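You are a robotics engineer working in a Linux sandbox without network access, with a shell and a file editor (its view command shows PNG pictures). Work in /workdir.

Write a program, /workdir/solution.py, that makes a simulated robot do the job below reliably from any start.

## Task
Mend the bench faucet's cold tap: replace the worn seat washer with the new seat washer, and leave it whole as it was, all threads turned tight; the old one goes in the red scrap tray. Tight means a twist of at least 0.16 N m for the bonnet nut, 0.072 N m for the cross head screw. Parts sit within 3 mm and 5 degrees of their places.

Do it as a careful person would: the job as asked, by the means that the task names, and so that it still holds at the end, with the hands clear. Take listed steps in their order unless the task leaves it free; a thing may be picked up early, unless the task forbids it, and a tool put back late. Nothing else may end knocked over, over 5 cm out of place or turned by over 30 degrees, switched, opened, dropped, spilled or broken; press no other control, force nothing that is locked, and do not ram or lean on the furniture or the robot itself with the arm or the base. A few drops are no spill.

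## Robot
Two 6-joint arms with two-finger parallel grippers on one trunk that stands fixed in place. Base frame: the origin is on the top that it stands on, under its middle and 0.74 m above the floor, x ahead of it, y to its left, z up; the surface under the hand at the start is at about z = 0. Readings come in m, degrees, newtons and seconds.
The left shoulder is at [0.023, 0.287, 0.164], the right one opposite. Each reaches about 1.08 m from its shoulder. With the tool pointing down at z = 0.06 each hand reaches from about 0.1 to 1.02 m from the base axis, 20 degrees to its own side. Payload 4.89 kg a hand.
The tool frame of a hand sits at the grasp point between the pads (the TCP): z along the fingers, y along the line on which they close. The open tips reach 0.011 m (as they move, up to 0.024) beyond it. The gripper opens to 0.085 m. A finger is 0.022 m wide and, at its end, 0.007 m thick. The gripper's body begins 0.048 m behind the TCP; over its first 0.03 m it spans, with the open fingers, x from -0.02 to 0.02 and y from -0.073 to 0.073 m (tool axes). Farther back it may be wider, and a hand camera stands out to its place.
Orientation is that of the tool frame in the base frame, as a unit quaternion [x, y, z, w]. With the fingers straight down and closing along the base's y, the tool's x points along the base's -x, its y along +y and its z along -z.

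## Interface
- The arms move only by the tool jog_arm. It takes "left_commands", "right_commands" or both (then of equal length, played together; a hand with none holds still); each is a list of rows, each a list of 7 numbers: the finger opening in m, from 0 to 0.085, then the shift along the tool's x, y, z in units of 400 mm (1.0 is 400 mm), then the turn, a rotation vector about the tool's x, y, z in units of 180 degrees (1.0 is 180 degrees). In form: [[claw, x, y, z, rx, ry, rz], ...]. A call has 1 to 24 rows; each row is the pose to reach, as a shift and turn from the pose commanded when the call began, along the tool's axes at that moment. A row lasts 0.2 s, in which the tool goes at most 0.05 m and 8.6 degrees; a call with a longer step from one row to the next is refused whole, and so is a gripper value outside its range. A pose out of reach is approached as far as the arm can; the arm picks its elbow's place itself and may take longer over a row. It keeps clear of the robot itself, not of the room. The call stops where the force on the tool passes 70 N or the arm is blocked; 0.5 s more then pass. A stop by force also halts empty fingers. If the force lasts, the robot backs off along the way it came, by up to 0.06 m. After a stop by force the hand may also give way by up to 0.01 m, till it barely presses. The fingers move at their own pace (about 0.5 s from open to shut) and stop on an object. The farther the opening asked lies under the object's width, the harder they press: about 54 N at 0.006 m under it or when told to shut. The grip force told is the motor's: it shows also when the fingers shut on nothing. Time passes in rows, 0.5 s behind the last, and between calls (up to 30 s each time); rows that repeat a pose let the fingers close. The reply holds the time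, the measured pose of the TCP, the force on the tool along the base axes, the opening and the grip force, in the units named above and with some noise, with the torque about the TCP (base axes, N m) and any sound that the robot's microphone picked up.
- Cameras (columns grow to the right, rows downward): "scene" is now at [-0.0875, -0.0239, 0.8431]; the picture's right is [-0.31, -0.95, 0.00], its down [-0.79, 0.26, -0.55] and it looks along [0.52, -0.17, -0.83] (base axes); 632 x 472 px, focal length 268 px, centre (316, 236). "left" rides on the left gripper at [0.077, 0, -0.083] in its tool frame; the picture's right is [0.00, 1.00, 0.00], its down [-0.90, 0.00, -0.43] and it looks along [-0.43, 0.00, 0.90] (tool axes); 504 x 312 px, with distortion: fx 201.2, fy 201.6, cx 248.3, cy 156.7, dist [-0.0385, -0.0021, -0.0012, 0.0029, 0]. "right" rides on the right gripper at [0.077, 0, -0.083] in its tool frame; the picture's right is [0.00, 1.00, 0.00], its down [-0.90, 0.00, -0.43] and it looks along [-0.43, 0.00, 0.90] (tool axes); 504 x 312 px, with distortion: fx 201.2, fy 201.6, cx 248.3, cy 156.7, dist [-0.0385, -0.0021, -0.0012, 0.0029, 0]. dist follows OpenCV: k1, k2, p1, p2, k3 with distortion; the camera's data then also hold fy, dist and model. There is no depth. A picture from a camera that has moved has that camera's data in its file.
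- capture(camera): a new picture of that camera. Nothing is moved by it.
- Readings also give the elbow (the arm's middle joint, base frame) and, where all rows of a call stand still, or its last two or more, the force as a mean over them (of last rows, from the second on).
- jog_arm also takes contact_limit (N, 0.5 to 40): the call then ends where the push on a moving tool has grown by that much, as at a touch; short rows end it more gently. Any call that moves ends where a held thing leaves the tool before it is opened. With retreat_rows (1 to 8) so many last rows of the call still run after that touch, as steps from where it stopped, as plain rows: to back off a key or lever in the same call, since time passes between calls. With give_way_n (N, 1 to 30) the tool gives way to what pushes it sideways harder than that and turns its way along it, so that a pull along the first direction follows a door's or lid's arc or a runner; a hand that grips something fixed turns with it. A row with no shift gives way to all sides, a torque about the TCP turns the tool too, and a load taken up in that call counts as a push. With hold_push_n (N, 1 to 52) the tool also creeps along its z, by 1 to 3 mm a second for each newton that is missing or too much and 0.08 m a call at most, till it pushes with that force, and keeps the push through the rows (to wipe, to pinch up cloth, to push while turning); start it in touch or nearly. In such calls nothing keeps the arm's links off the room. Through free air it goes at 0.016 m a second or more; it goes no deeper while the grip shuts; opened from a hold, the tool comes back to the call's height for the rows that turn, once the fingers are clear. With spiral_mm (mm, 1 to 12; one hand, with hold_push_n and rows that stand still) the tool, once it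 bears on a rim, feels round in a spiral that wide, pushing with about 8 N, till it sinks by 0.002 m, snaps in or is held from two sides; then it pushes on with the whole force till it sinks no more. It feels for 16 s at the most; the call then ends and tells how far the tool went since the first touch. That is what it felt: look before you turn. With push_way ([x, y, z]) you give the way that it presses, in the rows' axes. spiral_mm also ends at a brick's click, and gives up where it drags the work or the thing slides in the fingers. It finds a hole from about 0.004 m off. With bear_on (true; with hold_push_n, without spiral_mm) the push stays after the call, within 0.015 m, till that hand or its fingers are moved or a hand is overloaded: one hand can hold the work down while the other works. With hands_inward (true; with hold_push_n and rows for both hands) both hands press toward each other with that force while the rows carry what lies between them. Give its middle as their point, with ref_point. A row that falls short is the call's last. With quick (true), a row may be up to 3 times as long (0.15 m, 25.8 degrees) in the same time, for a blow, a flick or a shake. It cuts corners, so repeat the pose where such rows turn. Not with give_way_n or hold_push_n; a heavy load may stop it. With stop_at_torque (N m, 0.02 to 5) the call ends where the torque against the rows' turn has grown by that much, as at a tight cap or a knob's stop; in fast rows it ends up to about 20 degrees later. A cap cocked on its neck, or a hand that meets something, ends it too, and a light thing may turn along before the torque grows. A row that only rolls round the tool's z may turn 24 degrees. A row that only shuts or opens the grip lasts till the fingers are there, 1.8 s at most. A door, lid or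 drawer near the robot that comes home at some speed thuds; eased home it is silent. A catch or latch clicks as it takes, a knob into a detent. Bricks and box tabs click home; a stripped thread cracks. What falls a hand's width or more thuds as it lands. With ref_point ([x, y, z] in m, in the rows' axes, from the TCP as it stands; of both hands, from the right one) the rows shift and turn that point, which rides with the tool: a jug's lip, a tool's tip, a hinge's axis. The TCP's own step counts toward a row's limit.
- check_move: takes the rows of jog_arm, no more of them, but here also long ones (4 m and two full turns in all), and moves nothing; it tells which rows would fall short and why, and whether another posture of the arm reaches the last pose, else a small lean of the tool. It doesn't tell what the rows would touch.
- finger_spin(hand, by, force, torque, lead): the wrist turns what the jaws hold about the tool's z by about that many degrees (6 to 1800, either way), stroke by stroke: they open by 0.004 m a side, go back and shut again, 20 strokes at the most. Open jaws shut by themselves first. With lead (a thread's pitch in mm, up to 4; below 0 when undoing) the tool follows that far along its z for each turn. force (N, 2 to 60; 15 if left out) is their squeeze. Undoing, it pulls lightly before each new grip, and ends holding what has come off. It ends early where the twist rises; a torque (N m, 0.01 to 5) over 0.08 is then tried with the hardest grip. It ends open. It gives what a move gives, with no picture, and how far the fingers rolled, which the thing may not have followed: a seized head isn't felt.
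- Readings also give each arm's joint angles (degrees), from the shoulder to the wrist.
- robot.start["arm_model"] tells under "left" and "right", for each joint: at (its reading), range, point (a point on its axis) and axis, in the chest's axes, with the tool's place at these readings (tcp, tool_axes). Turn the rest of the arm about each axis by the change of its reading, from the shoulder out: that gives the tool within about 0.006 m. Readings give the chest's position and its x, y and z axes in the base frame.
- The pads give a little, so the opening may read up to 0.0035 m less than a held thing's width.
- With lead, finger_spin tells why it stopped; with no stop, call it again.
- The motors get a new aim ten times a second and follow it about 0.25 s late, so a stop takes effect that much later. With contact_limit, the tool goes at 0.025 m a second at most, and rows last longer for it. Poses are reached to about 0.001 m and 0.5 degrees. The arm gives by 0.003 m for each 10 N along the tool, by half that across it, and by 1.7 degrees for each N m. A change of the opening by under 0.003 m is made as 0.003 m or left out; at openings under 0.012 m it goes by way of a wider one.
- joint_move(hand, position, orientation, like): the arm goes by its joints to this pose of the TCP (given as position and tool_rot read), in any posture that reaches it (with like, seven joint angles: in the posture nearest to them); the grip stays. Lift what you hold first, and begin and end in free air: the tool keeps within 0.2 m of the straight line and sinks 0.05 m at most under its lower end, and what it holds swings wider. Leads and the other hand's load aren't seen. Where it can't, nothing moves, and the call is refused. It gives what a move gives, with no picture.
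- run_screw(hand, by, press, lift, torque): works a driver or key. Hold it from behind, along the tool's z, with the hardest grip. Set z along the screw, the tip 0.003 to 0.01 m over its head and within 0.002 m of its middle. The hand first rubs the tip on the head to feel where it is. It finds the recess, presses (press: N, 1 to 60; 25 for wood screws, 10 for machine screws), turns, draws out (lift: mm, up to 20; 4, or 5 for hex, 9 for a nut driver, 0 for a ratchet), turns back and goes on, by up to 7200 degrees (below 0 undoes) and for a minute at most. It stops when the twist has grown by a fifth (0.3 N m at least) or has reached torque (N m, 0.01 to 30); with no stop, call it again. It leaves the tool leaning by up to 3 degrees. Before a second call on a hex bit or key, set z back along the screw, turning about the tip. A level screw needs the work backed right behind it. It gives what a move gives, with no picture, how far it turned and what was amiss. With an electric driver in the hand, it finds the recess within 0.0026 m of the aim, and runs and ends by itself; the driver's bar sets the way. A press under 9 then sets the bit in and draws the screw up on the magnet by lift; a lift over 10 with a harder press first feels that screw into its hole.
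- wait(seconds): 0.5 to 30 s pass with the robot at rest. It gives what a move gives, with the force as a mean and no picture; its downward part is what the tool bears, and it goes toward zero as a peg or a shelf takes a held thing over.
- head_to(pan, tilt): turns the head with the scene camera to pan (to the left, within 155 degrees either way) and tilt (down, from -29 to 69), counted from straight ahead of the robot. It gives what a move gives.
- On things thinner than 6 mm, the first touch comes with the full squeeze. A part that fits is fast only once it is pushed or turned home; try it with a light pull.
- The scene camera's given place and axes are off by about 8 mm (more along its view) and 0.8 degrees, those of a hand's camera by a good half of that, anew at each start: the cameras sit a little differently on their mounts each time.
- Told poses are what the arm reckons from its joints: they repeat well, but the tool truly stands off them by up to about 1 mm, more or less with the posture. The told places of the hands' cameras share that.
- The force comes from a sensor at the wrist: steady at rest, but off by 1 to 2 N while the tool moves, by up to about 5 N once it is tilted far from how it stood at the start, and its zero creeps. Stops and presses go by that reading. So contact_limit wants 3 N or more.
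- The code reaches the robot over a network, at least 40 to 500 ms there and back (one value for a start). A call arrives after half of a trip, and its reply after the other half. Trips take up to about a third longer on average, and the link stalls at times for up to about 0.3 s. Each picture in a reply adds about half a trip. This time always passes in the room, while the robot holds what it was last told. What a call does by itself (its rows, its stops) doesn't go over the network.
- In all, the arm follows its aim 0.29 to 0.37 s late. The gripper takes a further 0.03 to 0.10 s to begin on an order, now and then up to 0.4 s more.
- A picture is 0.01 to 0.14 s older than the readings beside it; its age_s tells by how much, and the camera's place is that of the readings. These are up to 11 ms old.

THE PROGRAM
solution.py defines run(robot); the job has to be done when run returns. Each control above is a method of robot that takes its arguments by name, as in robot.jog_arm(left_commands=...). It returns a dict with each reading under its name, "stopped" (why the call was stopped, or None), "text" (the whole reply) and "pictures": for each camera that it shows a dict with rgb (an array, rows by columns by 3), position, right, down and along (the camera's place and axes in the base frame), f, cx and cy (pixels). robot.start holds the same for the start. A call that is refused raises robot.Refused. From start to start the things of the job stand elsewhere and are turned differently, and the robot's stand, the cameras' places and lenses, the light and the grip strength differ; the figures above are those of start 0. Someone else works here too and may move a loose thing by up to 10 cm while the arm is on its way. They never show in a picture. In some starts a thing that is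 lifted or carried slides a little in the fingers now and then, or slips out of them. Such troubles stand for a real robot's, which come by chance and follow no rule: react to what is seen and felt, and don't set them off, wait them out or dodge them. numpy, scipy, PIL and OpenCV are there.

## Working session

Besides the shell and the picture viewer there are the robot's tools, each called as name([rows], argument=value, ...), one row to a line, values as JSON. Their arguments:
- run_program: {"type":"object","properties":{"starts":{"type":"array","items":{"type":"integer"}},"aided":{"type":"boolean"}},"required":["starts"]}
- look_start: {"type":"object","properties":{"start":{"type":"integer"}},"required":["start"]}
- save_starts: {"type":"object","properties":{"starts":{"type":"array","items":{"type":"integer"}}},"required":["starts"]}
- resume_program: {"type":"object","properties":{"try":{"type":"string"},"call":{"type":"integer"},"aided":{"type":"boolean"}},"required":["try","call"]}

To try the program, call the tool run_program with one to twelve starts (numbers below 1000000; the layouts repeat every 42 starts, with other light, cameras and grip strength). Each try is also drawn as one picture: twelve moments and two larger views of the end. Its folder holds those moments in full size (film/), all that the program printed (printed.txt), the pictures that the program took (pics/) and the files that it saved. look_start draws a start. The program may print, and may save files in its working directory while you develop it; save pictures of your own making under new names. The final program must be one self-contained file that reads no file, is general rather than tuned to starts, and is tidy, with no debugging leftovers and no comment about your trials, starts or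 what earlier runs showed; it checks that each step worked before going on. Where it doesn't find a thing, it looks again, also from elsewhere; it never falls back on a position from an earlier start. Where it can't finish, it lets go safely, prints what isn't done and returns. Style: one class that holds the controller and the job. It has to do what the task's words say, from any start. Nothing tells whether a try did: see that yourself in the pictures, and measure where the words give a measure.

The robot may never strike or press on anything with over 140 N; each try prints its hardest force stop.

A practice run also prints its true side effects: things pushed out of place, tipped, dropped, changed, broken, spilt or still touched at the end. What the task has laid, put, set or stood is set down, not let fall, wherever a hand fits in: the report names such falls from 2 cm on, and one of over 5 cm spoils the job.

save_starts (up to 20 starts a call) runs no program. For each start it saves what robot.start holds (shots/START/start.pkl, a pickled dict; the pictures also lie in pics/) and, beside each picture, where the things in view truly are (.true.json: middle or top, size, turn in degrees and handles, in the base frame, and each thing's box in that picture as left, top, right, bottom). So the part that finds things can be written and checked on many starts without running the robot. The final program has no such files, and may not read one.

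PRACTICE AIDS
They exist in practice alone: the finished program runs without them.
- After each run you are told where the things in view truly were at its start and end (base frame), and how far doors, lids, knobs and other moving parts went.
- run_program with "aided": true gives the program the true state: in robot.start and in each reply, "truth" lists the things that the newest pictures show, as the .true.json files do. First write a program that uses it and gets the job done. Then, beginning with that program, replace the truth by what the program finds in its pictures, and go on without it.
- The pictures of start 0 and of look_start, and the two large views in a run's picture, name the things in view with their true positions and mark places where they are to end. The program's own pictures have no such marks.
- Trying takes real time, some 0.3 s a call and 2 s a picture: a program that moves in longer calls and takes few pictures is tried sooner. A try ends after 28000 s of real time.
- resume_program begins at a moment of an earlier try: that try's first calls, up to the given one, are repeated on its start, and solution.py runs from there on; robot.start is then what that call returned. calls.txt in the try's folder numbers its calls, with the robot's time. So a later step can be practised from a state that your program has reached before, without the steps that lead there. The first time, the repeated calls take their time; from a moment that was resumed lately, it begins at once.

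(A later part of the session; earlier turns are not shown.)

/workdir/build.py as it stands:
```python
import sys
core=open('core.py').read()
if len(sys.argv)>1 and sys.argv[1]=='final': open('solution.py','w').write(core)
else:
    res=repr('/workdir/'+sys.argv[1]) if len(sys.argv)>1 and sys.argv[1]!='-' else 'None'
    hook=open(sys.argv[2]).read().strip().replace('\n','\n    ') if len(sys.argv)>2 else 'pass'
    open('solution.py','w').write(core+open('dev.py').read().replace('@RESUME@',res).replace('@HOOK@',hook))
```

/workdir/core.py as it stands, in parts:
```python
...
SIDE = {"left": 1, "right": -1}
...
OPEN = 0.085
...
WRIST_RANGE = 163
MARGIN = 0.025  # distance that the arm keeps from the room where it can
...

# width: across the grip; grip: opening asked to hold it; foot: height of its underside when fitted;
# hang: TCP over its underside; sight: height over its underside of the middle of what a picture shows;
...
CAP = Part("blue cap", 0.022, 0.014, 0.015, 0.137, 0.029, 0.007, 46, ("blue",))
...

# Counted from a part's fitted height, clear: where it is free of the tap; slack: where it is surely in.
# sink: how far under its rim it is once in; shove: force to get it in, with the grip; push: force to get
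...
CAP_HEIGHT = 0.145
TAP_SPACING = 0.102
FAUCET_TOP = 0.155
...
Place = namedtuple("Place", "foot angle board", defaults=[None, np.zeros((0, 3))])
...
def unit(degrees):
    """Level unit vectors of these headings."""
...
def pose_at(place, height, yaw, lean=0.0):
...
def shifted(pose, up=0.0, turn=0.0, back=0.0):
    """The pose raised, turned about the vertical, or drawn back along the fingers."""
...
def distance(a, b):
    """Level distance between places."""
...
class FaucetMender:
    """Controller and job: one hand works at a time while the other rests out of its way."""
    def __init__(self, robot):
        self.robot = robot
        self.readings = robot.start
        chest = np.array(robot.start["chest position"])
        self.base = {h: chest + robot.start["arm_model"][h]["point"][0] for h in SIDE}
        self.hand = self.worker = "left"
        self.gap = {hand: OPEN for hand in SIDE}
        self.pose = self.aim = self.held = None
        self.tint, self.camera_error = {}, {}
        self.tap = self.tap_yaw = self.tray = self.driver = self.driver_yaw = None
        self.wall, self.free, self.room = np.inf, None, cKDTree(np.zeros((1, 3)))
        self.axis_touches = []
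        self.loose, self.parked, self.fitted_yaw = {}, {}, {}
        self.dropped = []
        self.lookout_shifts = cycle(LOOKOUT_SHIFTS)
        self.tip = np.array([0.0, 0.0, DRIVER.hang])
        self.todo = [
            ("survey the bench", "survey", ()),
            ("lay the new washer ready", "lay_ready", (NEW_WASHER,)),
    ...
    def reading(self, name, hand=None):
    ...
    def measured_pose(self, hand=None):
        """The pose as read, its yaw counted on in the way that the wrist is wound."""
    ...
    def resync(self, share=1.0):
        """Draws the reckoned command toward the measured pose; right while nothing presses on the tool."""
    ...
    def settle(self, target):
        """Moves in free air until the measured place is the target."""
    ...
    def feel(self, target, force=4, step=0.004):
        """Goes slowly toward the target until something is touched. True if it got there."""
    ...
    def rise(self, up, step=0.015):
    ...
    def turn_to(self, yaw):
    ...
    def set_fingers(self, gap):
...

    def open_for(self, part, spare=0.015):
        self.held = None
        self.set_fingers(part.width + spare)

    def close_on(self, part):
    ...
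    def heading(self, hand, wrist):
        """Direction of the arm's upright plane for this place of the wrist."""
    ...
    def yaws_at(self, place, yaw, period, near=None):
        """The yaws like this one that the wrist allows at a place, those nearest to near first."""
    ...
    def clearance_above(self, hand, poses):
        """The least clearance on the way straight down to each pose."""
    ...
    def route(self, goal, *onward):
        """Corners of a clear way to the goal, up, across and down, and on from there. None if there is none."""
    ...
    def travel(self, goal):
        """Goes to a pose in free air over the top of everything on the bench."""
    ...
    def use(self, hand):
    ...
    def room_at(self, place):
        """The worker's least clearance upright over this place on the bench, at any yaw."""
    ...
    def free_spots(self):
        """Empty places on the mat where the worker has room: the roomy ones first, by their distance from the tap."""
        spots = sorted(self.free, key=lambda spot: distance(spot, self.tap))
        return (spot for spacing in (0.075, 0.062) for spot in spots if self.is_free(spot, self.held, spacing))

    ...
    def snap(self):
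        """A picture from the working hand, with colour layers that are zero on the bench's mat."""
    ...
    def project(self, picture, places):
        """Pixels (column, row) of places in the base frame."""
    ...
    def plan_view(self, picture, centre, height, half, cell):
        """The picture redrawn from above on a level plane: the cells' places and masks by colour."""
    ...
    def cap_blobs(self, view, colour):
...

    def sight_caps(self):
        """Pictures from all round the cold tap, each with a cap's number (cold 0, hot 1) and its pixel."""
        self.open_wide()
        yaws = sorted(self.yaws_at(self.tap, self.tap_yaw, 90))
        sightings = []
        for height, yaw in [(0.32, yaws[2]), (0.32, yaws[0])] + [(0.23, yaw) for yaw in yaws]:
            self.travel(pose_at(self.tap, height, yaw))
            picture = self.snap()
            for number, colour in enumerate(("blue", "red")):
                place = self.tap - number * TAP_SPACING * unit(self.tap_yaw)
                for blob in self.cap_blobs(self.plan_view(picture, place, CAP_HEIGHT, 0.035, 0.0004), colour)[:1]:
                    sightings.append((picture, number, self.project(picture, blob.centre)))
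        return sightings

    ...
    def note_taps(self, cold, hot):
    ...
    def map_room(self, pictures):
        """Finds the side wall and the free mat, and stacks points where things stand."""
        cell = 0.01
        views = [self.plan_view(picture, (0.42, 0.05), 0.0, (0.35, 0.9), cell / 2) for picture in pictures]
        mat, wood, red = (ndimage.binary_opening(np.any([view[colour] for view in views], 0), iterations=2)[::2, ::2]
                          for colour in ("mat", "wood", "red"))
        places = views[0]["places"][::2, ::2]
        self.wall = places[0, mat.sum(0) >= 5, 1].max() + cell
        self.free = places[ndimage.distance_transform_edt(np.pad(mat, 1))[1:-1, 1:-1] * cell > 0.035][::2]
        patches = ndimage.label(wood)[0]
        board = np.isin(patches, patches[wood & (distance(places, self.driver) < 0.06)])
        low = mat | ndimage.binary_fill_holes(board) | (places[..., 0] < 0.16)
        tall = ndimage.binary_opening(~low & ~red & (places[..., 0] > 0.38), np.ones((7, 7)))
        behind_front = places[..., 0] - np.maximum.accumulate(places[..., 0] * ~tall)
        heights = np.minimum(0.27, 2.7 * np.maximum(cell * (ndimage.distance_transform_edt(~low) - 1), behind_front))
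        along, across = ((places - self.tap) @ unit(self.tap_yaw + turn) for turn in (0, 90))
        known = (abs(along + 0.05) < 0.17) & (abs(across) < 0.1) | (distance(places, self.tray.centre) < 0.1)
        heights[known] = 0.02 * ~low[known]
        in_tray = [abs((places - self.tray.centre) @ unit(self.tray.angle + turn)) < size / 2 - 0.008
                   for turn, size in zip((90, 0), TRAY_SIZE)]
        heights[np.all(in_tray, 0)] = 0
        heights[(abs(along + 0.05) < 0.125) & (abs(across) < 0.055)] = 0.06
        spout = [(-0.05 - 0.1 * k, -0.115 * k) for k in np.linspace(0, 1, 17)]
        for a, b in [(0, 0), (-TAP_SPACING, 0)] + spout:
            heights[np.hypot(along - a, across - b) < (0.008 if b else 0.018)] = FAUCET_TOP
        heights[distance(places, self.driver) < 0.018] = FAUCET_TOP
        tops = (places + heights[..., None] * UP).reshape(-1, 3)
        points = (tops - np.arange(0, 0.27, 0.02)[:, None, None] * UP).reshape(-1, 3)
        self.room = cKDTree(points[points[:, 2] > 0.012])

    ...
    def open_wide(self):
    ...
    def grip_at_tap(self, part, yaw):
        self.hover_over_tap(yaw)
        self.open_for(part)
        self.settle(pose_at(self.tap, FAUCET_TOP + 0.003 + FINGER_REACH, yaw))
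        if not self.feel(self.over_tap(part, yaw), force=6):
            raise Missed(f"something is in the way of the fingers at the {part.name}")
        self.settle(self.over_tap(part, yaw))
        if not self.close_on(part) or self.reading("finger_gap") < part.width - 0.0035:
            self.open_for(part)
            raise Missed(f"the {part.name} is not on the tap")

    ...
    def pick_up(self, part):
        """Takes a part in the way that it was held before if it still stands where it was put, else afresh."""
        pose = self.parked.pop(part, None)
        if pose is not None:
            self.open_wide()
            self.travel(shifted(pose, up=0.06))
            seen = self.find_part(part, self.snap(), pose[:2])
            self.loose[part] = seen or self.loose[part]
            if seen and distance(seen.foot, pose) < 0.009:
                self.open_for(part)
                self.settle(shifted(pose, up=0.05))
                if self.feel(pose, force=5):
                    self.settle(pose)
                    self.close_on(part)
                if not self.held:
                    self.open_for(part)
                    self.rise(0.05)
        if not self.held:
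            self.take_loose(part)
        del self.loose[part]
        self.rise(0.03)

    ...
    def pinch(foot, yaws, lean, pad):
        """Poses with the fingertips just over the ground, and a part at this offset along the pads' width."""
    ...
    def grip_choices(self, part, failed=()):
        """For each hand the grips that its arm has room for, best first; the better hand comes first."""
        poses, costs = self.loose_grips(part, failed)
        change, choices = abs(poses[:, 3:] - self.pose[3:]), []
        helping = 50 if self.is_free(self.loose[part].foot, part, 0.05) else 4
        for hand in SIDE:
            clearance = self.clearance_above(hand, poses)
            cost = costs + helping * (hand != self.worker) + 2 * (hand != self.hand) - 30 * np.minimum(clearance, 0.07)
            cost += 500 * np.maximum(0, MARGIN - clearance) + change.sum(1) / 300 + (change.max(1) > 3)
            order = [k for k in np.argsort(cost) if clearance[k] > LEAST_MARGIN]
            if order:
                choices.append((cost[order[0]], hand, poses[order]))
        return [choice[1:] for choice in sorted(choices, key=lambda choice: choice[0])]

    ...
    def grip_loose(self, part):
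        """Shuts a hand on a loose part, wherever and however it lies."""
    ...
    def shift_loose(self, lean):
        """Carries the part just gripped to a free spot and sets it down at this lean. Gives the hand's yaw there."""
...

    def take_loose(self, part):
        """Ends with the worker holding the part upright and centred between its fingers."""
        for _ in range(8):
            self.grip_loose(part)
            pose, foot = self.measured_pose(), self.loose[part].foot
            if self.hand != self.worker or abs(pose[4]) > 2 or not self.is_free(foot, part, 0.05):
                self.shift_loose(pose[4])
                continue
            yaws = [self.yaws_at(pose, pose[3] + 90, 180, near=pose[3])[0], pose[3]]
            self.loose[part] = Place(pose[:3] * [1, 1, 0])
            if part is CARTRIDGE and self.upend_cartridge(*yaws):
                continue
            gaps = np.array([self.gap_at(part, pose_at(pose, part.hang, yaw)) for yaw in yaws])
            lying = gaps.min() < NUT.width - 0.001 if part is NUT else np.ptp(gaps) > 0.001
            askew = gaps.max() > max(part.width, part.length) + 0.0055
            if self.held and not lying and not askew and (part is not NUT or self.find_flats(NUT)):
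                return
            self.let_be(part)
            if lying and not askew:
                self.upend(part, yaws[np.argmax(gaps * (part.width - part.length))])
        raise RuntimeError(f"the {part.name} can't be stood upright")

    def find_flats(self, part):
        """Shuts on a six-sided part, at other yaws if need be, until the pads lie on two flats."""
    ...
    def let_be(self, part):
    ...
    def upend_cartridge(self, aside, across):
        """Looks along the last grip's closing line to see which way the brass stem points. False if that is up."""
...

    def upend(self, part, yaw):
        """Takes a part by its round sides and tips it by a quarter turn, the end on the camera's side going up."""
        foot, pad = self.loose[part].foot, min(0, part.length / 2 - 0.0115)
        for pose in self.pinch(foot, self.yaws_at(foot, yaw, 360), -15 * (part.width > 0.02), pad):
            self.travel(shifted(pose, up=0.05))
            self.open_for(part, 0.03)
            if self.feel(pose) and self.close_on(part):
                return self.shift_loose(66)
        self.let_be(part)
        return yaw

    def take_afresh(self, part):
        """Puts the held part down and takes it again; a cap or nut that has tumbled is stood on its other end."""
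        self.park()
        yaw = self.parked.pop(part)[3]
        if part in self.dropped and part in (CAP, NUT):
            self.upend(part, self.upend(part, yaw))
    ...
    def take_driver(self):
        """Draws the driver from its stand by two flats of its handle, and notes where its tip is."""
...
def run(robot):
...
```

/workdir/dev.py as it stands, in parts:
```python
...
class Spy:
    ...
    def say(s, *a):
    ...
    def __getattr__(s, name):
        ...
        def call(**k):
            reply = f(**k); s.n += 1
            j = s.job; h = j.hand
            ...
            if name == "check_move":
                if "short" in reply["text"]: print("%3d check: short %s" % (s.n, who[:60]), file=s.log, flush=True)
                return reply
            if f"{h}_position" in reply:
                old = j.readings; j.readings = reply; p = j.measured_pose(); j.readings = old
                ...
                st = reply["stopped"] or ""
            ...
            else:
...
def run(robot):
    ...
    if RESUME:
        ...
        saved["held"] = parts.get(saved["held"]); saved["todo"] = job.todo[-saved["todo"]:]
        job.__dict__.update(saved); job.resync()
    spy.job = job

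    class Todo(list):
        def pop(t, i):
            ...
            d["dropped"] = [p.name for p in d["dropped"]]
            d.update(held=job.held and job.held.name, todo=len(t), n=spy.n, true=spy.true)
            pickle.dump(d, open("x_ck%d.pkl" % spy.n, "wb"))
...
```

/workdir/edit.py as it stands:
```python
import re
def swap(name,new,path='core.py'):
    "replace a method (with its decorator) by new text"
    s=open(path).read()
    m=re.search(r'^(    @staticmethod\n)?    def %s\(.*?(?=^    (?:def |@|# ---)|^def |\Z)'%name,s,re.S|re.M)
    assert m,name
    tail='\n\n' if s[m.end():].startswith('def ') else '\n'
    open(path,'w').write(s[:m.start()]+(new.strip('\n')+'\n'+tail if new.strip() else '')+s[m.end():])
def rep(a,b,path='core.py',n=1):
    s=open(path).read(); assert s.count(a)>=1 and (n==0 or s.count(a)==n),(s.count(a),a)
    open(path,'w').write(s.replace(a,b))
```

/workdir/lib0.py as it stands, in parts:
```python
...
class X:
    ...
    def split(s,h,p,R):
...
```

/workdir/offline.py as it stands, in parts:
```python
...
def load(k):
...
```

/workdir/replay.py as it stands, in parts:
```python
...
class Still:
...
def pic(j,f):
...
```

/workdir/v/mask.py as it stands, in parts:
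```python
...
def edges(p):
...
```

```bash
cd /workdir && awk '/left the tool/{c=1} /done: take off the bonnet/{c=0} c' runs/048_start40/x_log.txt | cut -c1-150 | grep "find_part\|drop\|done\|STOP\|moved\|close_on\|held" | head -40; grep -A6 "left the tool" runs/034_start29/x_log.txt | cut -c1-170
```

```text
   !! 219 stopped in row 5 (left hand): the held thing left the tool; the commanded pose is now the measured one
   ~moved 219 fluted cold handle [0.281, -0.032, 0.209] -> [0.4, 0.023, 0.023] yaw -79.0 -88.0 tilt 98
== call 219 t 438 done: undo the screw and take off the handle tip [  1.9   0.2 111.1]
   ~moved 220 fluted cold handle [0.4, 0.023, 0.023] -> [0.385, 0.021, 0.02] yaw -88.0 -85.0 tilt 90
   ~find_part handle [0.3758 0.0201 0.    ] angle 8 n=0 err 9.2 true [0.385, 0.021, 0.02] tilt 90 yaw -85.0
   ~find_part handle None true [0.385, 0.021, 0.02] tilt 90 yaw -85.0
   ~find_part handle [0.3776 0.0248 0.    ] angle 180 n=0 err 8.3 true [0.385, 0.021, 0.02] tilt 90 yaw -85.0
   ~find_part handle [0.3833 0.0124 0.    ] angle 6 n=0 err 8.7 true [0.385, 0.021, 0.02] tilt 90 yaw -85.0
   ~find_part handle None true [0.385, 0.021, 0.02] tilt 90 yaw -85.0
   ~find_part handle [0.3815 0.0244 0.    ] angle 7 n=0 err 4.9 true [0.385, 0.021, 0.02] tilt 90 yaw -85.0
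   ~find_part handle [0.3823 0.0224 0.    ] angle 4 n=0 err 3.1 true [0.385, 0.021, 0.02] tilt 90 yaw -85.0
261  497.5 l   382.3    22.5   28.7  -40.0  15.0 F   1.3  -0.4   3.9 Tz  0.03 g 52.8 45N set_fingers<close_on<grip_loose<take_loose<lay_ready<retriev 
   ~held 262 fluted cold handle [-10.3   2.1   6.9] tilt 90 
269  510.9 l   410.2    59.7   28.8  -40.0  14.9 F   1.0  -0.8   0.6 Tz  0.02 g 52.8 45N feel<set_down<shift_loose<take_loose<lay_ready<retrieve  STOP
   ~find_part handle [0.4254 0.0614 0.    ] angle 177 n=0 err 8.2 true [0.418, 0.058, 0.02] tilt 90 yaw -95.0
   ~find_part handle [0.4179 0.0643 0.    ] angle 174 n=0 err 6.3 true [0.418, 0.058, 0.02] tilt 90 yaw -95.0
290  543.1 l   418.1    64.5   26.3  -89.7   0.2 F   0.9  -0.3   0.9 Tz  0.00 g 48.4 45N set_fingers<close_on<grip_loose<take_loose<lay_ready<retriev 
294  550.5 l   417.8    64.1   38.9 -179.4  -0.0 F   1.1  -0.7   0.7 Tz  0.00 g 39.1 45N set_fingers<close_on<gap_at<take_loose<lay_ready<retrieve  
298  558.0 l   417.8    64.2   38.9  -89.7  -0.0 F   0.8  -0.5   0.6 Tz  0.01 g 48.1 45N set_fingers<close_on<gap_at<take_loose<lay_ready<retrieve  
307  577.0 l   424.3    64.9   28.5 -179.7 -14.9 F   0.8  -1.1   1.1 Tz  0.00 g 39.1 45N set_fingers<close_on<upend<take_loose<lay_ready<retrieve  
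   ~held 308 fluted cold handle [-4.3  0.1  9.8] tilt 90 
   ~held 313 fluted cold handle [-4.4  0.1 11. ] tilt 9 (SLID)
   ~find_part handle [0.4042 0.0473 0.    ] angle 45 n=0 err 5.3 true [0.408, 0.051, 0.024] tilt 0 yaw 29.0
   ~find_part handle [0.4041 0.0479 0.    ] angle 45 n=0 err 5.0 true [0.408, 0.051, 0.024] tilt 0 yaw 29.0
333  619.3 l   404.3    48.2   25.4 -150.0  -0.1 F   1.0  -0.8   1.1 Tz  0.01 g 39.7 44N set_fingers<close_on<grip_loose<take_loose<lay_ready<retriev 
337  626.7 l   404.3    48.6   39.0  -59.8  -0.1 F   0.4  -0.7   0.5 Tz  0.01 g 39.7 44N set_fingers<close_on<gap_at<take_loose<lay_ready<retrieve  
341  633.9 l   404.3    48.7   39.1 -150.0  -0.2 F   1.2  -1.0   0.9 Tz  0.03 g 39.7 44N set_fingers<close_on<gap_at<take_loose<lay_ready<retrieve  
== call 343 t 638 done: pick up the handle, which has slipped out 
351  652.5 l   280.9   -33.0  118.3 -169.4   0.1 F   0.5  -0.5   1.4 Tz  0.31 g 28.1 44N set_fingers<close_on<grip_at_tap<take_off_nut  
357  666.0 l   280.7   -33.0  119.5 -169.7  -0.0 F   0.4  -1.2   1.0 Tz -0.01 g 28.1 45N set_fingers<close_on<regrip_nut<take_off_nut  
362  678.1 l   280.7   -33.0  120.6 -170.0  -0.1 F   1.1  -0.8   1.5 Tz -0.02 g 28.1 44N set_fingers<close_on<regrip_nut<take_off_nut  
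369  693.6 l   280.7   -33.0  121.6 -169.9  -0.1 F   0.9  -1.0   1.3 Tz -0.03 g 28.1 44N set_fingers<close_on<regrip_nut<take_off_nut  
376  710.8 l   280.5   -32.9  122.4 -170.1   0.1 F   0.9  -1.2   1.6 Tz -0.01 g 28.1 45N set_fingers<close_on<regrip_nut<take_off_nut  
   practice drop 384 bonnet nut [ 0.32  -0.19   0.154] from tap 0.162
   !! 223 stopped in row 5 (left hand): the held thing left the tool; the commanded pose is now the measured one
   ~moved 223 fluted cold handle [0.29, -0.107, 0.209] -> [0.42, -0.167, 0.022] yaw -64.0 125.0 tilt 88
224  523.6 l   380.3  -239.8  223.6  -63.9  -0.1 F  -0.6   0.6  -0.2 Tz  0.00 g 12.1  0N set_fingers<let_go_safely  
   ~moved 224 fluted cold handle [0.42, -0.167, 0.022] -> [0.496, -0.15, 0.02] yaw 125.0 -6.0 tilt 90
225  525.0 l   380.3  -239.8  223.6  -63.9  -0.1 F  -0.6   0.6  -0.1 Tz  0.02 g 12.1  0N feel<let_go_safely  
```

```bash
cd /workdir && ls runs/048_start40/ | head -20; grep -n "cross head" runs/048_start40/x_log.txt runs/034_start29/x_log.txt | cut -c1-200; python - <<'EOF'
import pickle,glob
for f in sorted(glob.glob('/workdir/runs/048_start40/x_ck*.pkl'),key=lambda f:int(f.split('ck')[1][:-4])):
    d=pickle.load(open(f,'rb')); print(f[-12:],{k:(v['centre'],v.get('tilt')) for k,v in d['true'].items() if 'screw' in k and 'driver' not in k or 'handle' in k})
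EOF
ls runs/048_start40/pics | grep png | tr '\n' ' '
```

```text
calls.txt
film
film.png
pics
printed.txt
solution.py
x_ck109.pkl
x_ck219.pkl
x_ck343.pkl
x_ck384.pkl
x_ck66.pkl
x_ck7.pkl
x_ck85.pkl
x_log.txt
40/x_ck7.pkl {'fluted cold handle': ([0.281, -0.033, 0.116], 0)}
0/x_ck66.pkl {'fluted cold handle': ([0.281, -0.033, 0.116], 0)}
0/x_ck85.pkl {'fluted cold handle': ([0.281, -0.033, 0.116], 0)}
/x_ck109.pkl {'fluted cold handle': ([0.281, -0.033, 0.116], 0)}
/x_ck219.pkl {'fluted cold handle': ([0.4, 0.023, 0.023], 98)}
/x_ck343.pkl {'fluted cold handle': ([0.404, 0.049, 0.024], 0), 'cross head screw': ([0.337, 0.12, 0.004], 77)}
/x_ck384.pkl {'fluted cold handle': ([0.404, 0.049, 0.024], 0), 'cross head screw': ([0.337, 0.12, 0.004], 77)}
000_left.png 000_right.png 000_scene.png 003_right.png 008_left.png 013_left.png 017_left.png 019_left.png 023_left.png 027_left.png 030_left.png 036_left.png 064_left.png 140_left.png 143_left.png 153_left.png 235_left.png 266_left.png 273_left.png 279_left.png 284_left.png 289_left.png 294_left.png 299_left.png 322_left.png 330_left.png 371_left.png 375_left.png 442_left.png 447_left.png 465_left.png 477_left.png 
```

```bash
cd /workdir && python - <<'EOF'
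from edit import *
rep('''print("%3d check: short %s" % (s.n, who[:60]), file''','''print("%3d check: short %s | %s" % (s.n, who[:60], " ".join(l for l in reply["text"].split("\\n") if "short" in l)[:260]), file''','dev.py')
EOF
cat > v/h.py <<'EOF'
job.loose[CAP] = Place(np.array([0.1548, -0.1503, 0]))
job.todo[:] = [("up", "upend", (CAP, 30.0))]
job.gap["right"] = 0.0616
EOF
python build.py runs/048_start60/x_ck99.pkl v/h.py; ls runs/048_start60; grep -n "^ *13[3-8]" runs/048_start60/calls.txt | cut -c1-200
```

```text
calls.txt
film
film.png
pics
printed.txt
solution.py
x_ck66.pkl
x_ck7.pkl
x_ck85.pkl
x_ck99.pkl
x_log.txt
133:133 199.8 s jog_arm
134:134 201.7 s jog_arm
135:135 201.8 s check_move
136:136 201.9 s check_move
137:137 201.9 s check_move
138:138 203.6 s jog_arm
```

resume_program(try="048_start60", call=134, aided=true)

```text
start 60: the program ran to its end; ended at 211 s after 6 calls; force stops 0; side effects: none; picture: runs/049_start60/film.png
truly, at the start (base frame, m): bench faucet middle [0.288, -0.182, 0.077], turned -124.0 degrees; new seat washer middle [0.191, 0.057, 0.015], turned 65.0 degrees; fluted cold handle middle [0.283, -0.24, 0.116], turned -124.0 degrees; blue button cap middle [0.283, -0.24, 0.144], turned -124.0 degrees; scrap top [0.345, -0.46, 0.004], turned -91.0 degrees; short cross screwdriver middle [0.347, 0.126, 0.086], turned -101.0 degrees; faucet leaflet middle [0.625, -0.16, 0.133], turned -90.0 degrees; red scrap tray middle [0.345, -0.46, 0.011], turned -91.0 degrees; faucet parts board middle [0.291, 0.157, 0.03], turned -101.0 degrees; red shop towel middle [0.323, -0.724, 0.018], its own corners [[0.279, -0.715, 0.001], [0.244, -0.782, 0.015], [0.362, -0.872, 0.003], [0.341, -0.597, 0.001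]], 33% lying open
truly, at the end (base frame, m): bench faucet middle [0.288, -0.182, 0.077], turned -124.0 degrees; new seat washer middle [0.389, -0.321, 0.006], turned 64.0 degrees; fluted cold handle middle [0.283, -0.24, 0.116], turned -124.0 degrees; blue button cap middle [0.155, -0.151, 0.011], turned -60.0 degrees; cross head screw middle [0.283, -0.24, 0.133], turned -124.0 degrees; scrap top [0.345, -0.46, 0.004], turned -91.0 degrees; short cross screwdriver middle [0.347, 0.126, 0.086], turned -101.0 degrees; faucet parts board middle [0.291, 0.157, 0.03], turned -101.0 degrees; red scrap tray middle [0.345, -0.46, 0.011], turned -91.0 degrees
Stopped: the right arm has no clear way. Not done: up.
```

```bash
cd /workdir; cat runs/049_start60/x_log.txt | cut -c1-380
```

```text
100 check: short reaches<route<travel<upend | right hand would fall short: row 12 (row 12: the arm would meet the robot's body; short by 0.003 m and 0.0 degrees; no clear posture reaches the last pose from here; it does with the tool turned by [-13.0, -7.0, -4.0] degrees about the base axes)
101 check: short reaches<route<travel<upend | right hand would fall short: row 15 (row 15: the arm would meet the robot's body; short by 0.003 m and 0.0 degrees; no clear posture reaches the last pose from here; it does with the tool turned by [-13.0, -7.0, -4.0] degrees about the base axes)
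102 check: short reaches<route<travel<upend | right hand would fall short: row 15 (row 15: the arm would meet the robot's body; short by 0.003 m and 0.0 degrees; no clear posture reaches the last pose from here; it does with the tool turned by [-13.0, -7.0, -4.0] degrees about the base axes)
103  203.6 r   154.5  -150.5   88.8   30.0   0.2 F   0.1   0.0  -0.5 Tz  0.00 g 73.6  0N set_fingers<let_go_safely  
104  207.5 r   154.3  -150.4  151.8   30.0   0.2 F   0.0   0.1  -0.8 Tz -0.01 g 73.6  0N feel<let_go_safely  
105  211.4 r   154.2  -150.7  210.1   30.0   0.2 F   0.2  -0.2  -0.6 Tz -0.01 g 73.6  0N feel<let_go_safely  
```

```bash
cd /workdir && python - <<'EOF'
from edit import *
s=open('core.py').read()
a=s.index('# width: across the grip;'); b=s.index("# Counted from a part's fitted height")
s=s[:a]+'''# width: across the grip; span: the gaps that the fingers may read there; grip: opening asked to hold it;
# foot: height of its underside when fitted; hang: TCP over its underside; sight: height over its underside
# of the middle of what a picture shows; pull: the most force that may draw it off;
# looks: the masks of a plan view that may show it.
Part = namedtuple("Part", "name width length span grip foot hang sight pull looks", defaults=[()])
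CAP = Part("blue cap", 0.022, 0.014, (0.02, 0.0235), 0.015, 0.137, 0.029, 0.007, 46, ("blue",))
HANDLE = Part("handle", 0.040, 0.048, (0.0365, 0.042), 0.0, 0.092, 0.039, 0.042, 22, ("odd",))
NUT = Part("bonnet nut", 0.028, 0.026, (0.0272, 0.033), 0.0, 0.086, 0.0325, 0.013, 10, ("brass", "odd"))
CARTRIDGE = Part("cartridge", 0.021, 0.041, (0.018, 0.0225), 0.0, 0.093, 0.0275, 0.015, 55, ("pale",))
WORN_WASHER = Part("worn washer", 0.014, 0.011, (0.0108, 0.0127), 0.007, 0.090, 0.0278, 0.006, 28)
NEW_WASHER = WORN_WASHER._replace(name="new washer")
DRIVER = Part("screwdriver", 0.026, 0.137, (0.024, 0.031), 0.0, 0.017, 0.107, 0.088, 10)

'''+s[b:]
open('core.py','w').write(s)
rep('''    def open_for(self, part, spare=0.015):''','''    def holds_round_sides(self, part):
        return self.held is part and part.span[0] < self.reading("finger_gap") < part.span[1]

    def open_for(self, part, spare=0.015):''')
rep('''self.reading("finger_gap") < part.width - 0.0035:
''','''self.reading("finger_gap") < min(part.width, part.length) - 0.0035:
''')
rep('''                if not self.held:
                    self.open_for(part)
                    self.rise(0.05)
''','''                if not self.holds_round_sides(part):
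                    self.let_be(part)
''')
swap('gap_at','''
    def round_at(self, part, pose):
        """Shuts again at this pose, which centres the part along the closing line. True if on its round sides."""
        self.open_for(part, max(0, part.length - part.width) + 0.025)
        self.turn_to(pose[3])
        self.settle(pose)
        self.close_on(part)
        return self.holds_round_sides(part)
''')
swap('take_loose','''
    def take_loose(self, part):
        """Ends with the worker holding the part upright and centred between its fingers."""
        for _ in range(8):
            self.grip_loose(part)
            pose, foot = self.measured_pose(), self.loose[part].foot
            if self.hand != self.worker or abs(pose[4]) > 2 or not self.is_free(foot, part):
                self.shift_loose(pose[4])
                continue
            self.loose[part] = Place(pose[:3] * [1, 1, 0])
            yaws = [self.yaws_at(pose, pose[3] + turn, 180, near=pose[3])[0] for turn in (90, 0, 135, 45)]
            if part is CARTRIDGE and self.upend_cartridge(*yaws[:2]):
                continue
            round_at = lambda yaws: [yaw for yaw in yaws if self.round_at(part, pose_at(pose, part.hang, yaw))]
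            sides = round_at(yaws[:2]) or round_at(yaws[2:])
            if len(sides) == 2 and (part is not NUT or self.find_flats(NUT)):
                return
            self.let_be(part)
            if len(sides) == 1:
                self.upend(part, sides[0])
        raise RuntimeError(f"the {part.name} can't be stood upright")
''')
rep('helping = 50 if self.is_free(self.loose[part].foot, part, 0.05) else 4','helping = 50 if self.is_free(self.loose[part].foot, part) else 4')
swap('is_free','''
    def is_free(self, place, part, spacing=0.056):
        """Whether the worker has room at this place, so far from other parts and nearly as far from the mat's edges."""
        others = [other.foot for key, other in self.loose.items() if key is not part]
        return (distance(self.free, place).min() < 0.014 and distance(self.off_mat, place).min() > spacing - 0.02
                and all(distance(place, foot) > spacing for foot in others))
''')
rep('for spacing in (0.075, 0.062) for','for spacing in (0.075, 0.064) for')
rep('''        self.free = places[ndimage.distance_transform_edt(np.pad(mat, 1))[1:-1, 1:-1] * cell > 0.035][::2]
''','''        self.off_mat = places[~mat]
        self.free = places[ndimage.distance_transform_edt(np.pad(mat, 1))[1:-1, 1:-1] * cell > 0.035][::2]
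''')
rep('self.wall, self.free, self.room = np.inf, None, cKDTree(np.zeros((1, 3)))','self.wall, self.room = np.inf, cKDTree(np.zeros((1, 3)))\n        self.free = self.off_mat = None')
EOF
cat > v/spots.py <<'EOF'
import sys,os; sys.path.insert(0,'/workdir')
from replay import *
from multiprocessing import Pool
def first_pics(run):
    fs=[f for f in sorted(glob.glob(run+'/pics/0[01]*.png')) if '/000_' not in f][:2]
    return fs if len(fs)==2 and 'right' in fs[0] and 'left' in fs[1] else None
def one(run):
    j=FaucetMender(Still()); ps=[pic(j,f) for f in first_pics(run)]
    if abs(ps[1]['position'][2]-0.5)>0.03: return
    f=lambda find,ps: next((s for s in map(find,ps) if s is not None),None)
    j.note_taps(*f(j.find_caps,ps)); j.tray=f(j.find_tray,ps); j.driver=f(j.find_driver,ps); j.map_room(ps)
    j.worker=max(SIDE,key=j.merit)
    j.free=[s for s in j.free if distance(s,j.tap)<0.55 and j.room_at(s)>MARGIN]
    out=[]
    for k in range(9):
        s=next(j.free_spots(),None)
        if s is None: break
        out.append('%.2f/%.0f'%(distance(s,j.tap),1000*distance(j.off_mat,s).min())); j.loose[k]=Place(s)
    return int(run.split('start')[1])%42,'%s %s %d %s'%(run[5:],j.worker[0],len(out),' '.join(out))
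if __name__=='__main__':
    runs={}
    for r in sorted(glob.glob('runs/0[34]*_start*')):
        if first_pics(r) and 'move<survey' in (open(r+'/x_log.txt').read(300) if os.path.exists(r+'/x_log.txt') else ''): runs[int(r.split('start')[1])%42]=r
    for r in sorted(filter(None,Pool(8).map(one,runs.values()))): print(r[0],r[1])
EOF
python v/spots.py
```

```text
multiprocessing.pool.RemoteTraceback: 
"""
Traceback (most recent call last):
  File "/workdir/v/spots.py", line 11, in one
    j.note_taps(*f(j.find_caps,ps)); j.tray=f(j.find_tray,ps); j.driver=f(j.find_driver,ps); j.map_room(ps)
    ~~~~~~~~~~~^^^^^^^^^^^^^^^^^^^^
TypeError: core.FaucetMender.note_taps() argument after * must be an iterable, not NoneType
"""

The above exception was the direct cause of the following exception:

Traceback (most recent call last):
  File "/workdir/v/spots.py", line 24, in <module>
    for r in sorted(filter(None,Pool(8).map(one,runs.values()))): print(r[0],r[1])
                                ~~~~~~~~~~~^^^^^^^^^^^^^^^^^^^
TypeError: core.FaucetMender.note_taps() argument after * must be an iterable, not NoneType
```

```bash
cd /workdir && python - <<'EOF'
from edit import *
rep("    j.note_taps(*f(j.find_caps,ps));","    if f(j.find_caps,ps) is None: return 99,run+' no caps'\n    j.note_taps(*f(j.find_caps,ps));",'v/spots.py')
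EOF
python v/spots.py
```

```text
0 048_start0 l 9 0.14/80 0.14/70 0.15/73 0.17/78 0.18/86 0.18/89 0.24/126 0.25/58 0.33/70
1 041_start43 r 9 0.14/76 0.16/61 0.20/132 0.21/92 0.24/72 0.26/168 0.27/178 0.29/90 0.30/57
2 043_start44 r 9 0.14/80 0.14/82 0.15/71 0.16/80 0.21/64 0.21/80 0.29/58 0.35/60 0.35/61
4 034_start4 l 9 0.14/78 0.14/73 0.16/73 0.16/58 0.22/139 0.23/142 0.23/102 0.25/81 0.26/60
5 041_start47 l 9 0.14/71 0.14/72 0.16/85 0.21/135 0.22/156 0.22/156 0.26/60 0.32/58 0.38/67
6 043_start48 l 9 0.14/72 0.14/81 0.16/71 0.17/85 0.20/60 0.21/71 0.23/60 0.24/60 0.28/100
7 041_start7 r 9 0.16/81 0.16/72 0.22/60 0.24/76 0.29/130 0.31/60 0.35/71 0.35/110 0.36/67
8 043_start50 l 9 0.14/81 0.16/71 0.21/140 0.27/208 0.30/70 0.33/58 0.40/120 0.42/60 0.44/70
9 046_start51 r 9 0.14/73 0.16/76 0.17/73 0.22/64 0.23/128 0.29/78 0.31/140 0.36/71 0.38/130
10 043_start52 l 9 0.14/72 0.14/72 0.15/81 0.16/71 0.17/85 0.19/71 0.22/85 0.23/89 0.23/100
12 043_start54 l 9 0.13/72 0.14/81 0.16/85 0.16/94 0.18/80 0.23/106 0.23/58 0.29/92 0.34/70
13 043_start55 r 9 0.14/73 0.15/81 0.15/81 0.20/72 0.26/80 0.27/60 0.32/61 0.34/71 0.42/78
14 043_start56 l 9 0.14/76 0.17/91 0.19/124 0.24/70 0.26/199 0.31/63 0.40/58 0.46/120 0.48/80
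15 048_start15 r 9 0.14/80 0.15/73 0.15/80 0.16/57 0.18/81 0.23/85 0.27/61 0.32/103 0.33/63
16 043_start58 r 8 0.14/80 0.16/72 0.20/139 0.23/170 0.28/60 0.35/73 0.44/72 0.45/60
17 046_start17 l 9 0.14/80 0.16/89 0.18/63 0.21/140 0.21/153 0.26/61 0.27/141 0.29/192 0.30/60
18 048_start60 r 9 0.13/72 0.14/89 0.16/81 0.20/135 0.21/64 0.26/67 0.35/58 0.43/76 0.44/71
19 048_start61 l 9 0.14/80 0.16/67 0.20/58 0.22/82 0.24/70 0.32/70 0.39/120 0.47/60 0.27/90
20 037_start20 r 9 0.14/80 0.16/64 0.20/140 0.24/71 0.26/155 0.32/58 0.38/64 0.40/57 0.52/60
22 047_start22 r 9 0.14/78 0.16/60 0.18/67 0.24/60 0.31/60 0.39/78 0.51/63 0.54/71 0.16/90
23 047_start23 l 9 0.14/76 0.14/89 0.16/60 0.16/78 0.17/89 0.17/86 0.20/58 0.23/60 0.23/150
24 048_start66 r 9 0.16/72 0.24/78 0.26/61 0.29/60 0.35/57 0.42/81 0.46/78 0.52/121 0.54/114
25 047_start25 l 9 0.14/82 0.15/89 0.15/73 0.16/76 0.20/100 0.21/60 0.22/130 0.29/60 0.34/63
26 048_start26 r 8 0.13/73 0.29/58 0.34/57 0.39/60 0.48/76 0.49/58 0.18/50 0.38/50
27 041_start27 r 9 0.14/73 0.14/73 0.18/63 0.34/67 0.41/85 0.50/70 0.53/60 0.54/70 0.54/108
28 048_start28 r 9 0.15/81 0.16/63 0.20/70 0.23/82 0.30/60 0.37/58 0.38/82 0.43/57 0.45/60
29 048_start29 l 9 0.13/73 0.16/76 0.17/64 0.18/114 0.22/81 0.25/92 0.25/73 0.27/58 0.49/60
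30 048_start30 r 9 0.20/60 0.24/170 0.28/81 0.34/85 0.34/72 0.40/92 0.42/60 0.46/106 0.51/60
31 046_start31 l 9 0.14/78 0.15/85 0.16/85 0.21/64 0.26/70 0.28/61 0.32/58 0.38/127 0.48/60
32 041_start32 l 9 0.14/80 0.16/76 0.16/85 0.16/70 0.16/86 0.19/78 0.21/140 0.21/71 0.23/57
33 047_start33 l 9 0.14/90 0.17/78 0.17/92 0.21/146 0.22/60 0.23/63 0.24/72 0.30/110 0.30/130
34 047_start34 l 9 0.14/85 0.16/92 0.18/73 0.22/80 0.23/63 0.23/163 0.26/57 0.43/60 0.48/110
35 048_start35 l 9 0.14/81 0.14/92 0.15/78 0.16/63 0.17/85 0.22/89 0.23/73 0.23/70 0.25/80
36 047_start36 l 9 0.14/76 0.14/76 0.16/85 0.17/78 0.17/70 0.22/139 0.24/67 0.25/63 0.30/122
37 047_start37 r 9 0.14/70 0.17/108 0.17/58 0.21/94 0.21/114 0.24/160 0.25/58 0.27/189 0.28/120
38 046_start38 l 8 0.14/80 0.20/114 0.22/58 0.30/76 0.45/60 0.50/90 0.28/103 0.51/50
39 047_start39 l 9 0.14/73 0.17/89 0.20/130 0.21/73 0.24/61 0.27/184 0.29/63 0.31/100 0.34/61
40 048_start40 l 9 0.14/90 0.15/80 0.16/95 0.16/86 0.21/90 0.21/130 0.22/58 0.29/60 0.32/94
41 047_start41 r 9 0.14/72 0.14/81 0.16/81 0.17/60 0.20/72 0.21/90 0.22/76 0.26/60 0.31/60
99 runs/041_start11 no caps
99 runs/043_start45 no caps
99 runs/048_start63 no caps
```

```bash
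cd /workdir && python - <<'EOF'
from edit import *
swap('sight_caps','''
    def look_round(self, poses):
        self.open_wide()
        pictures = []
        for pose in poses:
            self.travel(pose)
            pictures.append({**self.snap(), "pose": pose})
        return pictures

    def sight_caps(self):
        """Takes the first pictures from all round the tap. Gives each cap seen: picture, 0 if cold or 1 if hot, pixel."""
        yaws = sorted(self.yaws_at(self.tap, self.tap_yaw, 90))
        poses = [pose_at(self.tap, 0.33, yaw) for yaw in yaws[::-1]] + [pose_at(self.tap, 0.23, yaw) for yaw in yaws]
        self.first_pictures[self.hand] = self.look_round(poses)
        sightings = []
        for picture, (number, colour) in product(self.first_pictures[self.hand], enumerate(("blue", "red"))):
            place = self.tap - number * TAP_SPACING * unit(self.tap_yaw)
            for blob in self.cap_blobs(self.plan_view(picture, place, CAP_HEIGHT, 0.035, 0.0004), colour)[:1]:
                sightings.append((picture, number, self.project(picture, blob.centre)))
        return sightings
''')
rep('self.tint, self.camera_error = {}, {}','self.tint, self.camera_error, self.first_pictures = {}, {}, {}')
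swap('upend','''
    def upend(self, part, yaw):
        """Takes a part by its round sides and tips it by a quarter turn, the end on the camera's side going up."""
        foot, pad = self.loose[part].foot, min(0, part.length / 2 - 0.0115)
        middle = self.heading(self.hand, foot)
        near = middle + np.clip((yaw - middle + 180) % 360 - 180, 8 - WRIST_RANGE, WRIST_RANGE - 8)
        for lean in (-15, 0) if part.width > 0.02 else (0,):
            pose = self.pinch(foot, [near], lean, pad)[0]
            if self.route(shifted(pose, up=0.05), pose):
                self.travel(shifted(pose, up=0.05))
                self.open_for(part, 0.03)
                if self.feel(pose) and self.close_on(part):
                    return self.shift_loose(66)
                self.let_be(part)
        return yaw
''')
# checkpoints hold pictures: keep them small
rep('''            d.update(held=''','''            d["first_pictures"] = d["first_pictures"] if done[1] in ("find_axis", "take_off_handle", "take_off_nut") or os.environ.get("X") is None and len(t) < 0 else {}
            d.update(held=''','dev.py')
rep('''if done[1] in ("find_axis", "take_off_handle", "take_off_nut") or os.environ.get("X") is None and len(t) < 0 else {}''','''and {h: [{k: v.astype(np.float16) if k == "layers" else v for k, v in p.items() if k != "rgb"} for p in ps] for h, ps in d["first_pictures"].items()}''','dev.py')
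rep('''        job.__dict__.update(saved); job.resync()''','''        for ps in saved.get("first_pictures", {}).values():
            for p in ps: p["layers"] = p["layers"].astype(np.float32)
        job.__dict__.update(saved); job.resync()''','dev.py')
EOF
df -h /workdir | tail -1; du -sh runs
cat > hook_data.py <<'EOF'
rng = np.random.default_rng(5 + int(1e4 * abs(robot.start["left_position"][0] + robot.start["right_position"][1])))
samples = []
def drop_here(part):
    job.use(job.worker)
    for _ in range(30):
        r = rng.choice([rng.uniform(0.03, 0.06), rng.uniform(0.06, 0.25)])
        to = job.tap + r * unit(rng.uniform(0, 360))
        if part is DRIVER: to = job.tap + rng.choice([0, rng.uniform(0, 0.8)]) * (job.driver - job.tap) * [1, 1, 0]
        pose = pose_at(to, FAUCET_TOP + part.hang + (0.03 if part is not DRIVER or distance(to, job.tap) > 0 else -0.01), job.pose[3])
        if to[0] > 0.15 and job.route(pose): break
    job.travel(pose); job.held = None; job.set_fingers(OPEN); job.rise(0.06); robot.wait(seconds=2)
    pictures = job.look_round([p["pose"] for p in job.first_pictures[job.hand]])
    slim = lambda ps: [{k: v.astype(np.float16) if k == "layers" else v for k, v in p.items()} for p in ps]
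    samples.append(dict(part=part.name, true=dict(spy.true), pictures=slim(pictures), loose={p.name: tuple(v) for p, v in job.loose.items()}))
    pickle.dump(dict(samples=samples, first=slim(job.first_pictures[job.hand]), hand=job.hand, error=job.camera_error[job.hand], tap=job.tap, tap_yaw=job.tap_yaw, driver=job.driver), open("x_data.pkl", "wb"))
    name = [n for n in spy.true if part.name.split()[-1] in n and (part.name[:3] in n or "washer" not in n)]
    spy.say("   dropped", part.name, name and (spy.true[name[0]]["centre"], spy.true[name[0]].get("tilt")))
    if name: job.loose[part] = Place(np.array(spy.true[name[0]]["centre"]) * [1, 1, 0])
def screw_looks():
    o = spy.true.get("cross head screw")
    if o and o["centre"][2] < 0.02:
        for yaw in job.yaws_at(o["centre"], 0, 120):
            pose = pose_at(o["centre"], 0.07, yaw)
            if job.clearance_above(job.hand, pose)[0] > MARGIN and job.route(pose):
                job.travel(pose); job.snap(); spy.say("   screw look", spy.n, spy.true["cross head screw"])
def last():
    job.take_driver(); drop_here(DRIVER)
job.park = lambda: drop_here(job.held)
job.last, job.screw_looks = last, screw_looks
job.todo[:] = job.todo[:5] + [("screw", "screw_looks", ())] + job.todo[5:8] + [("drop", "park", ()), ("last", "last", ())]
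EOF
python build.py - hook_data.py
```

```text
/dev/vda        252G  4.7G   77G   6% /
3.2G	runs
```

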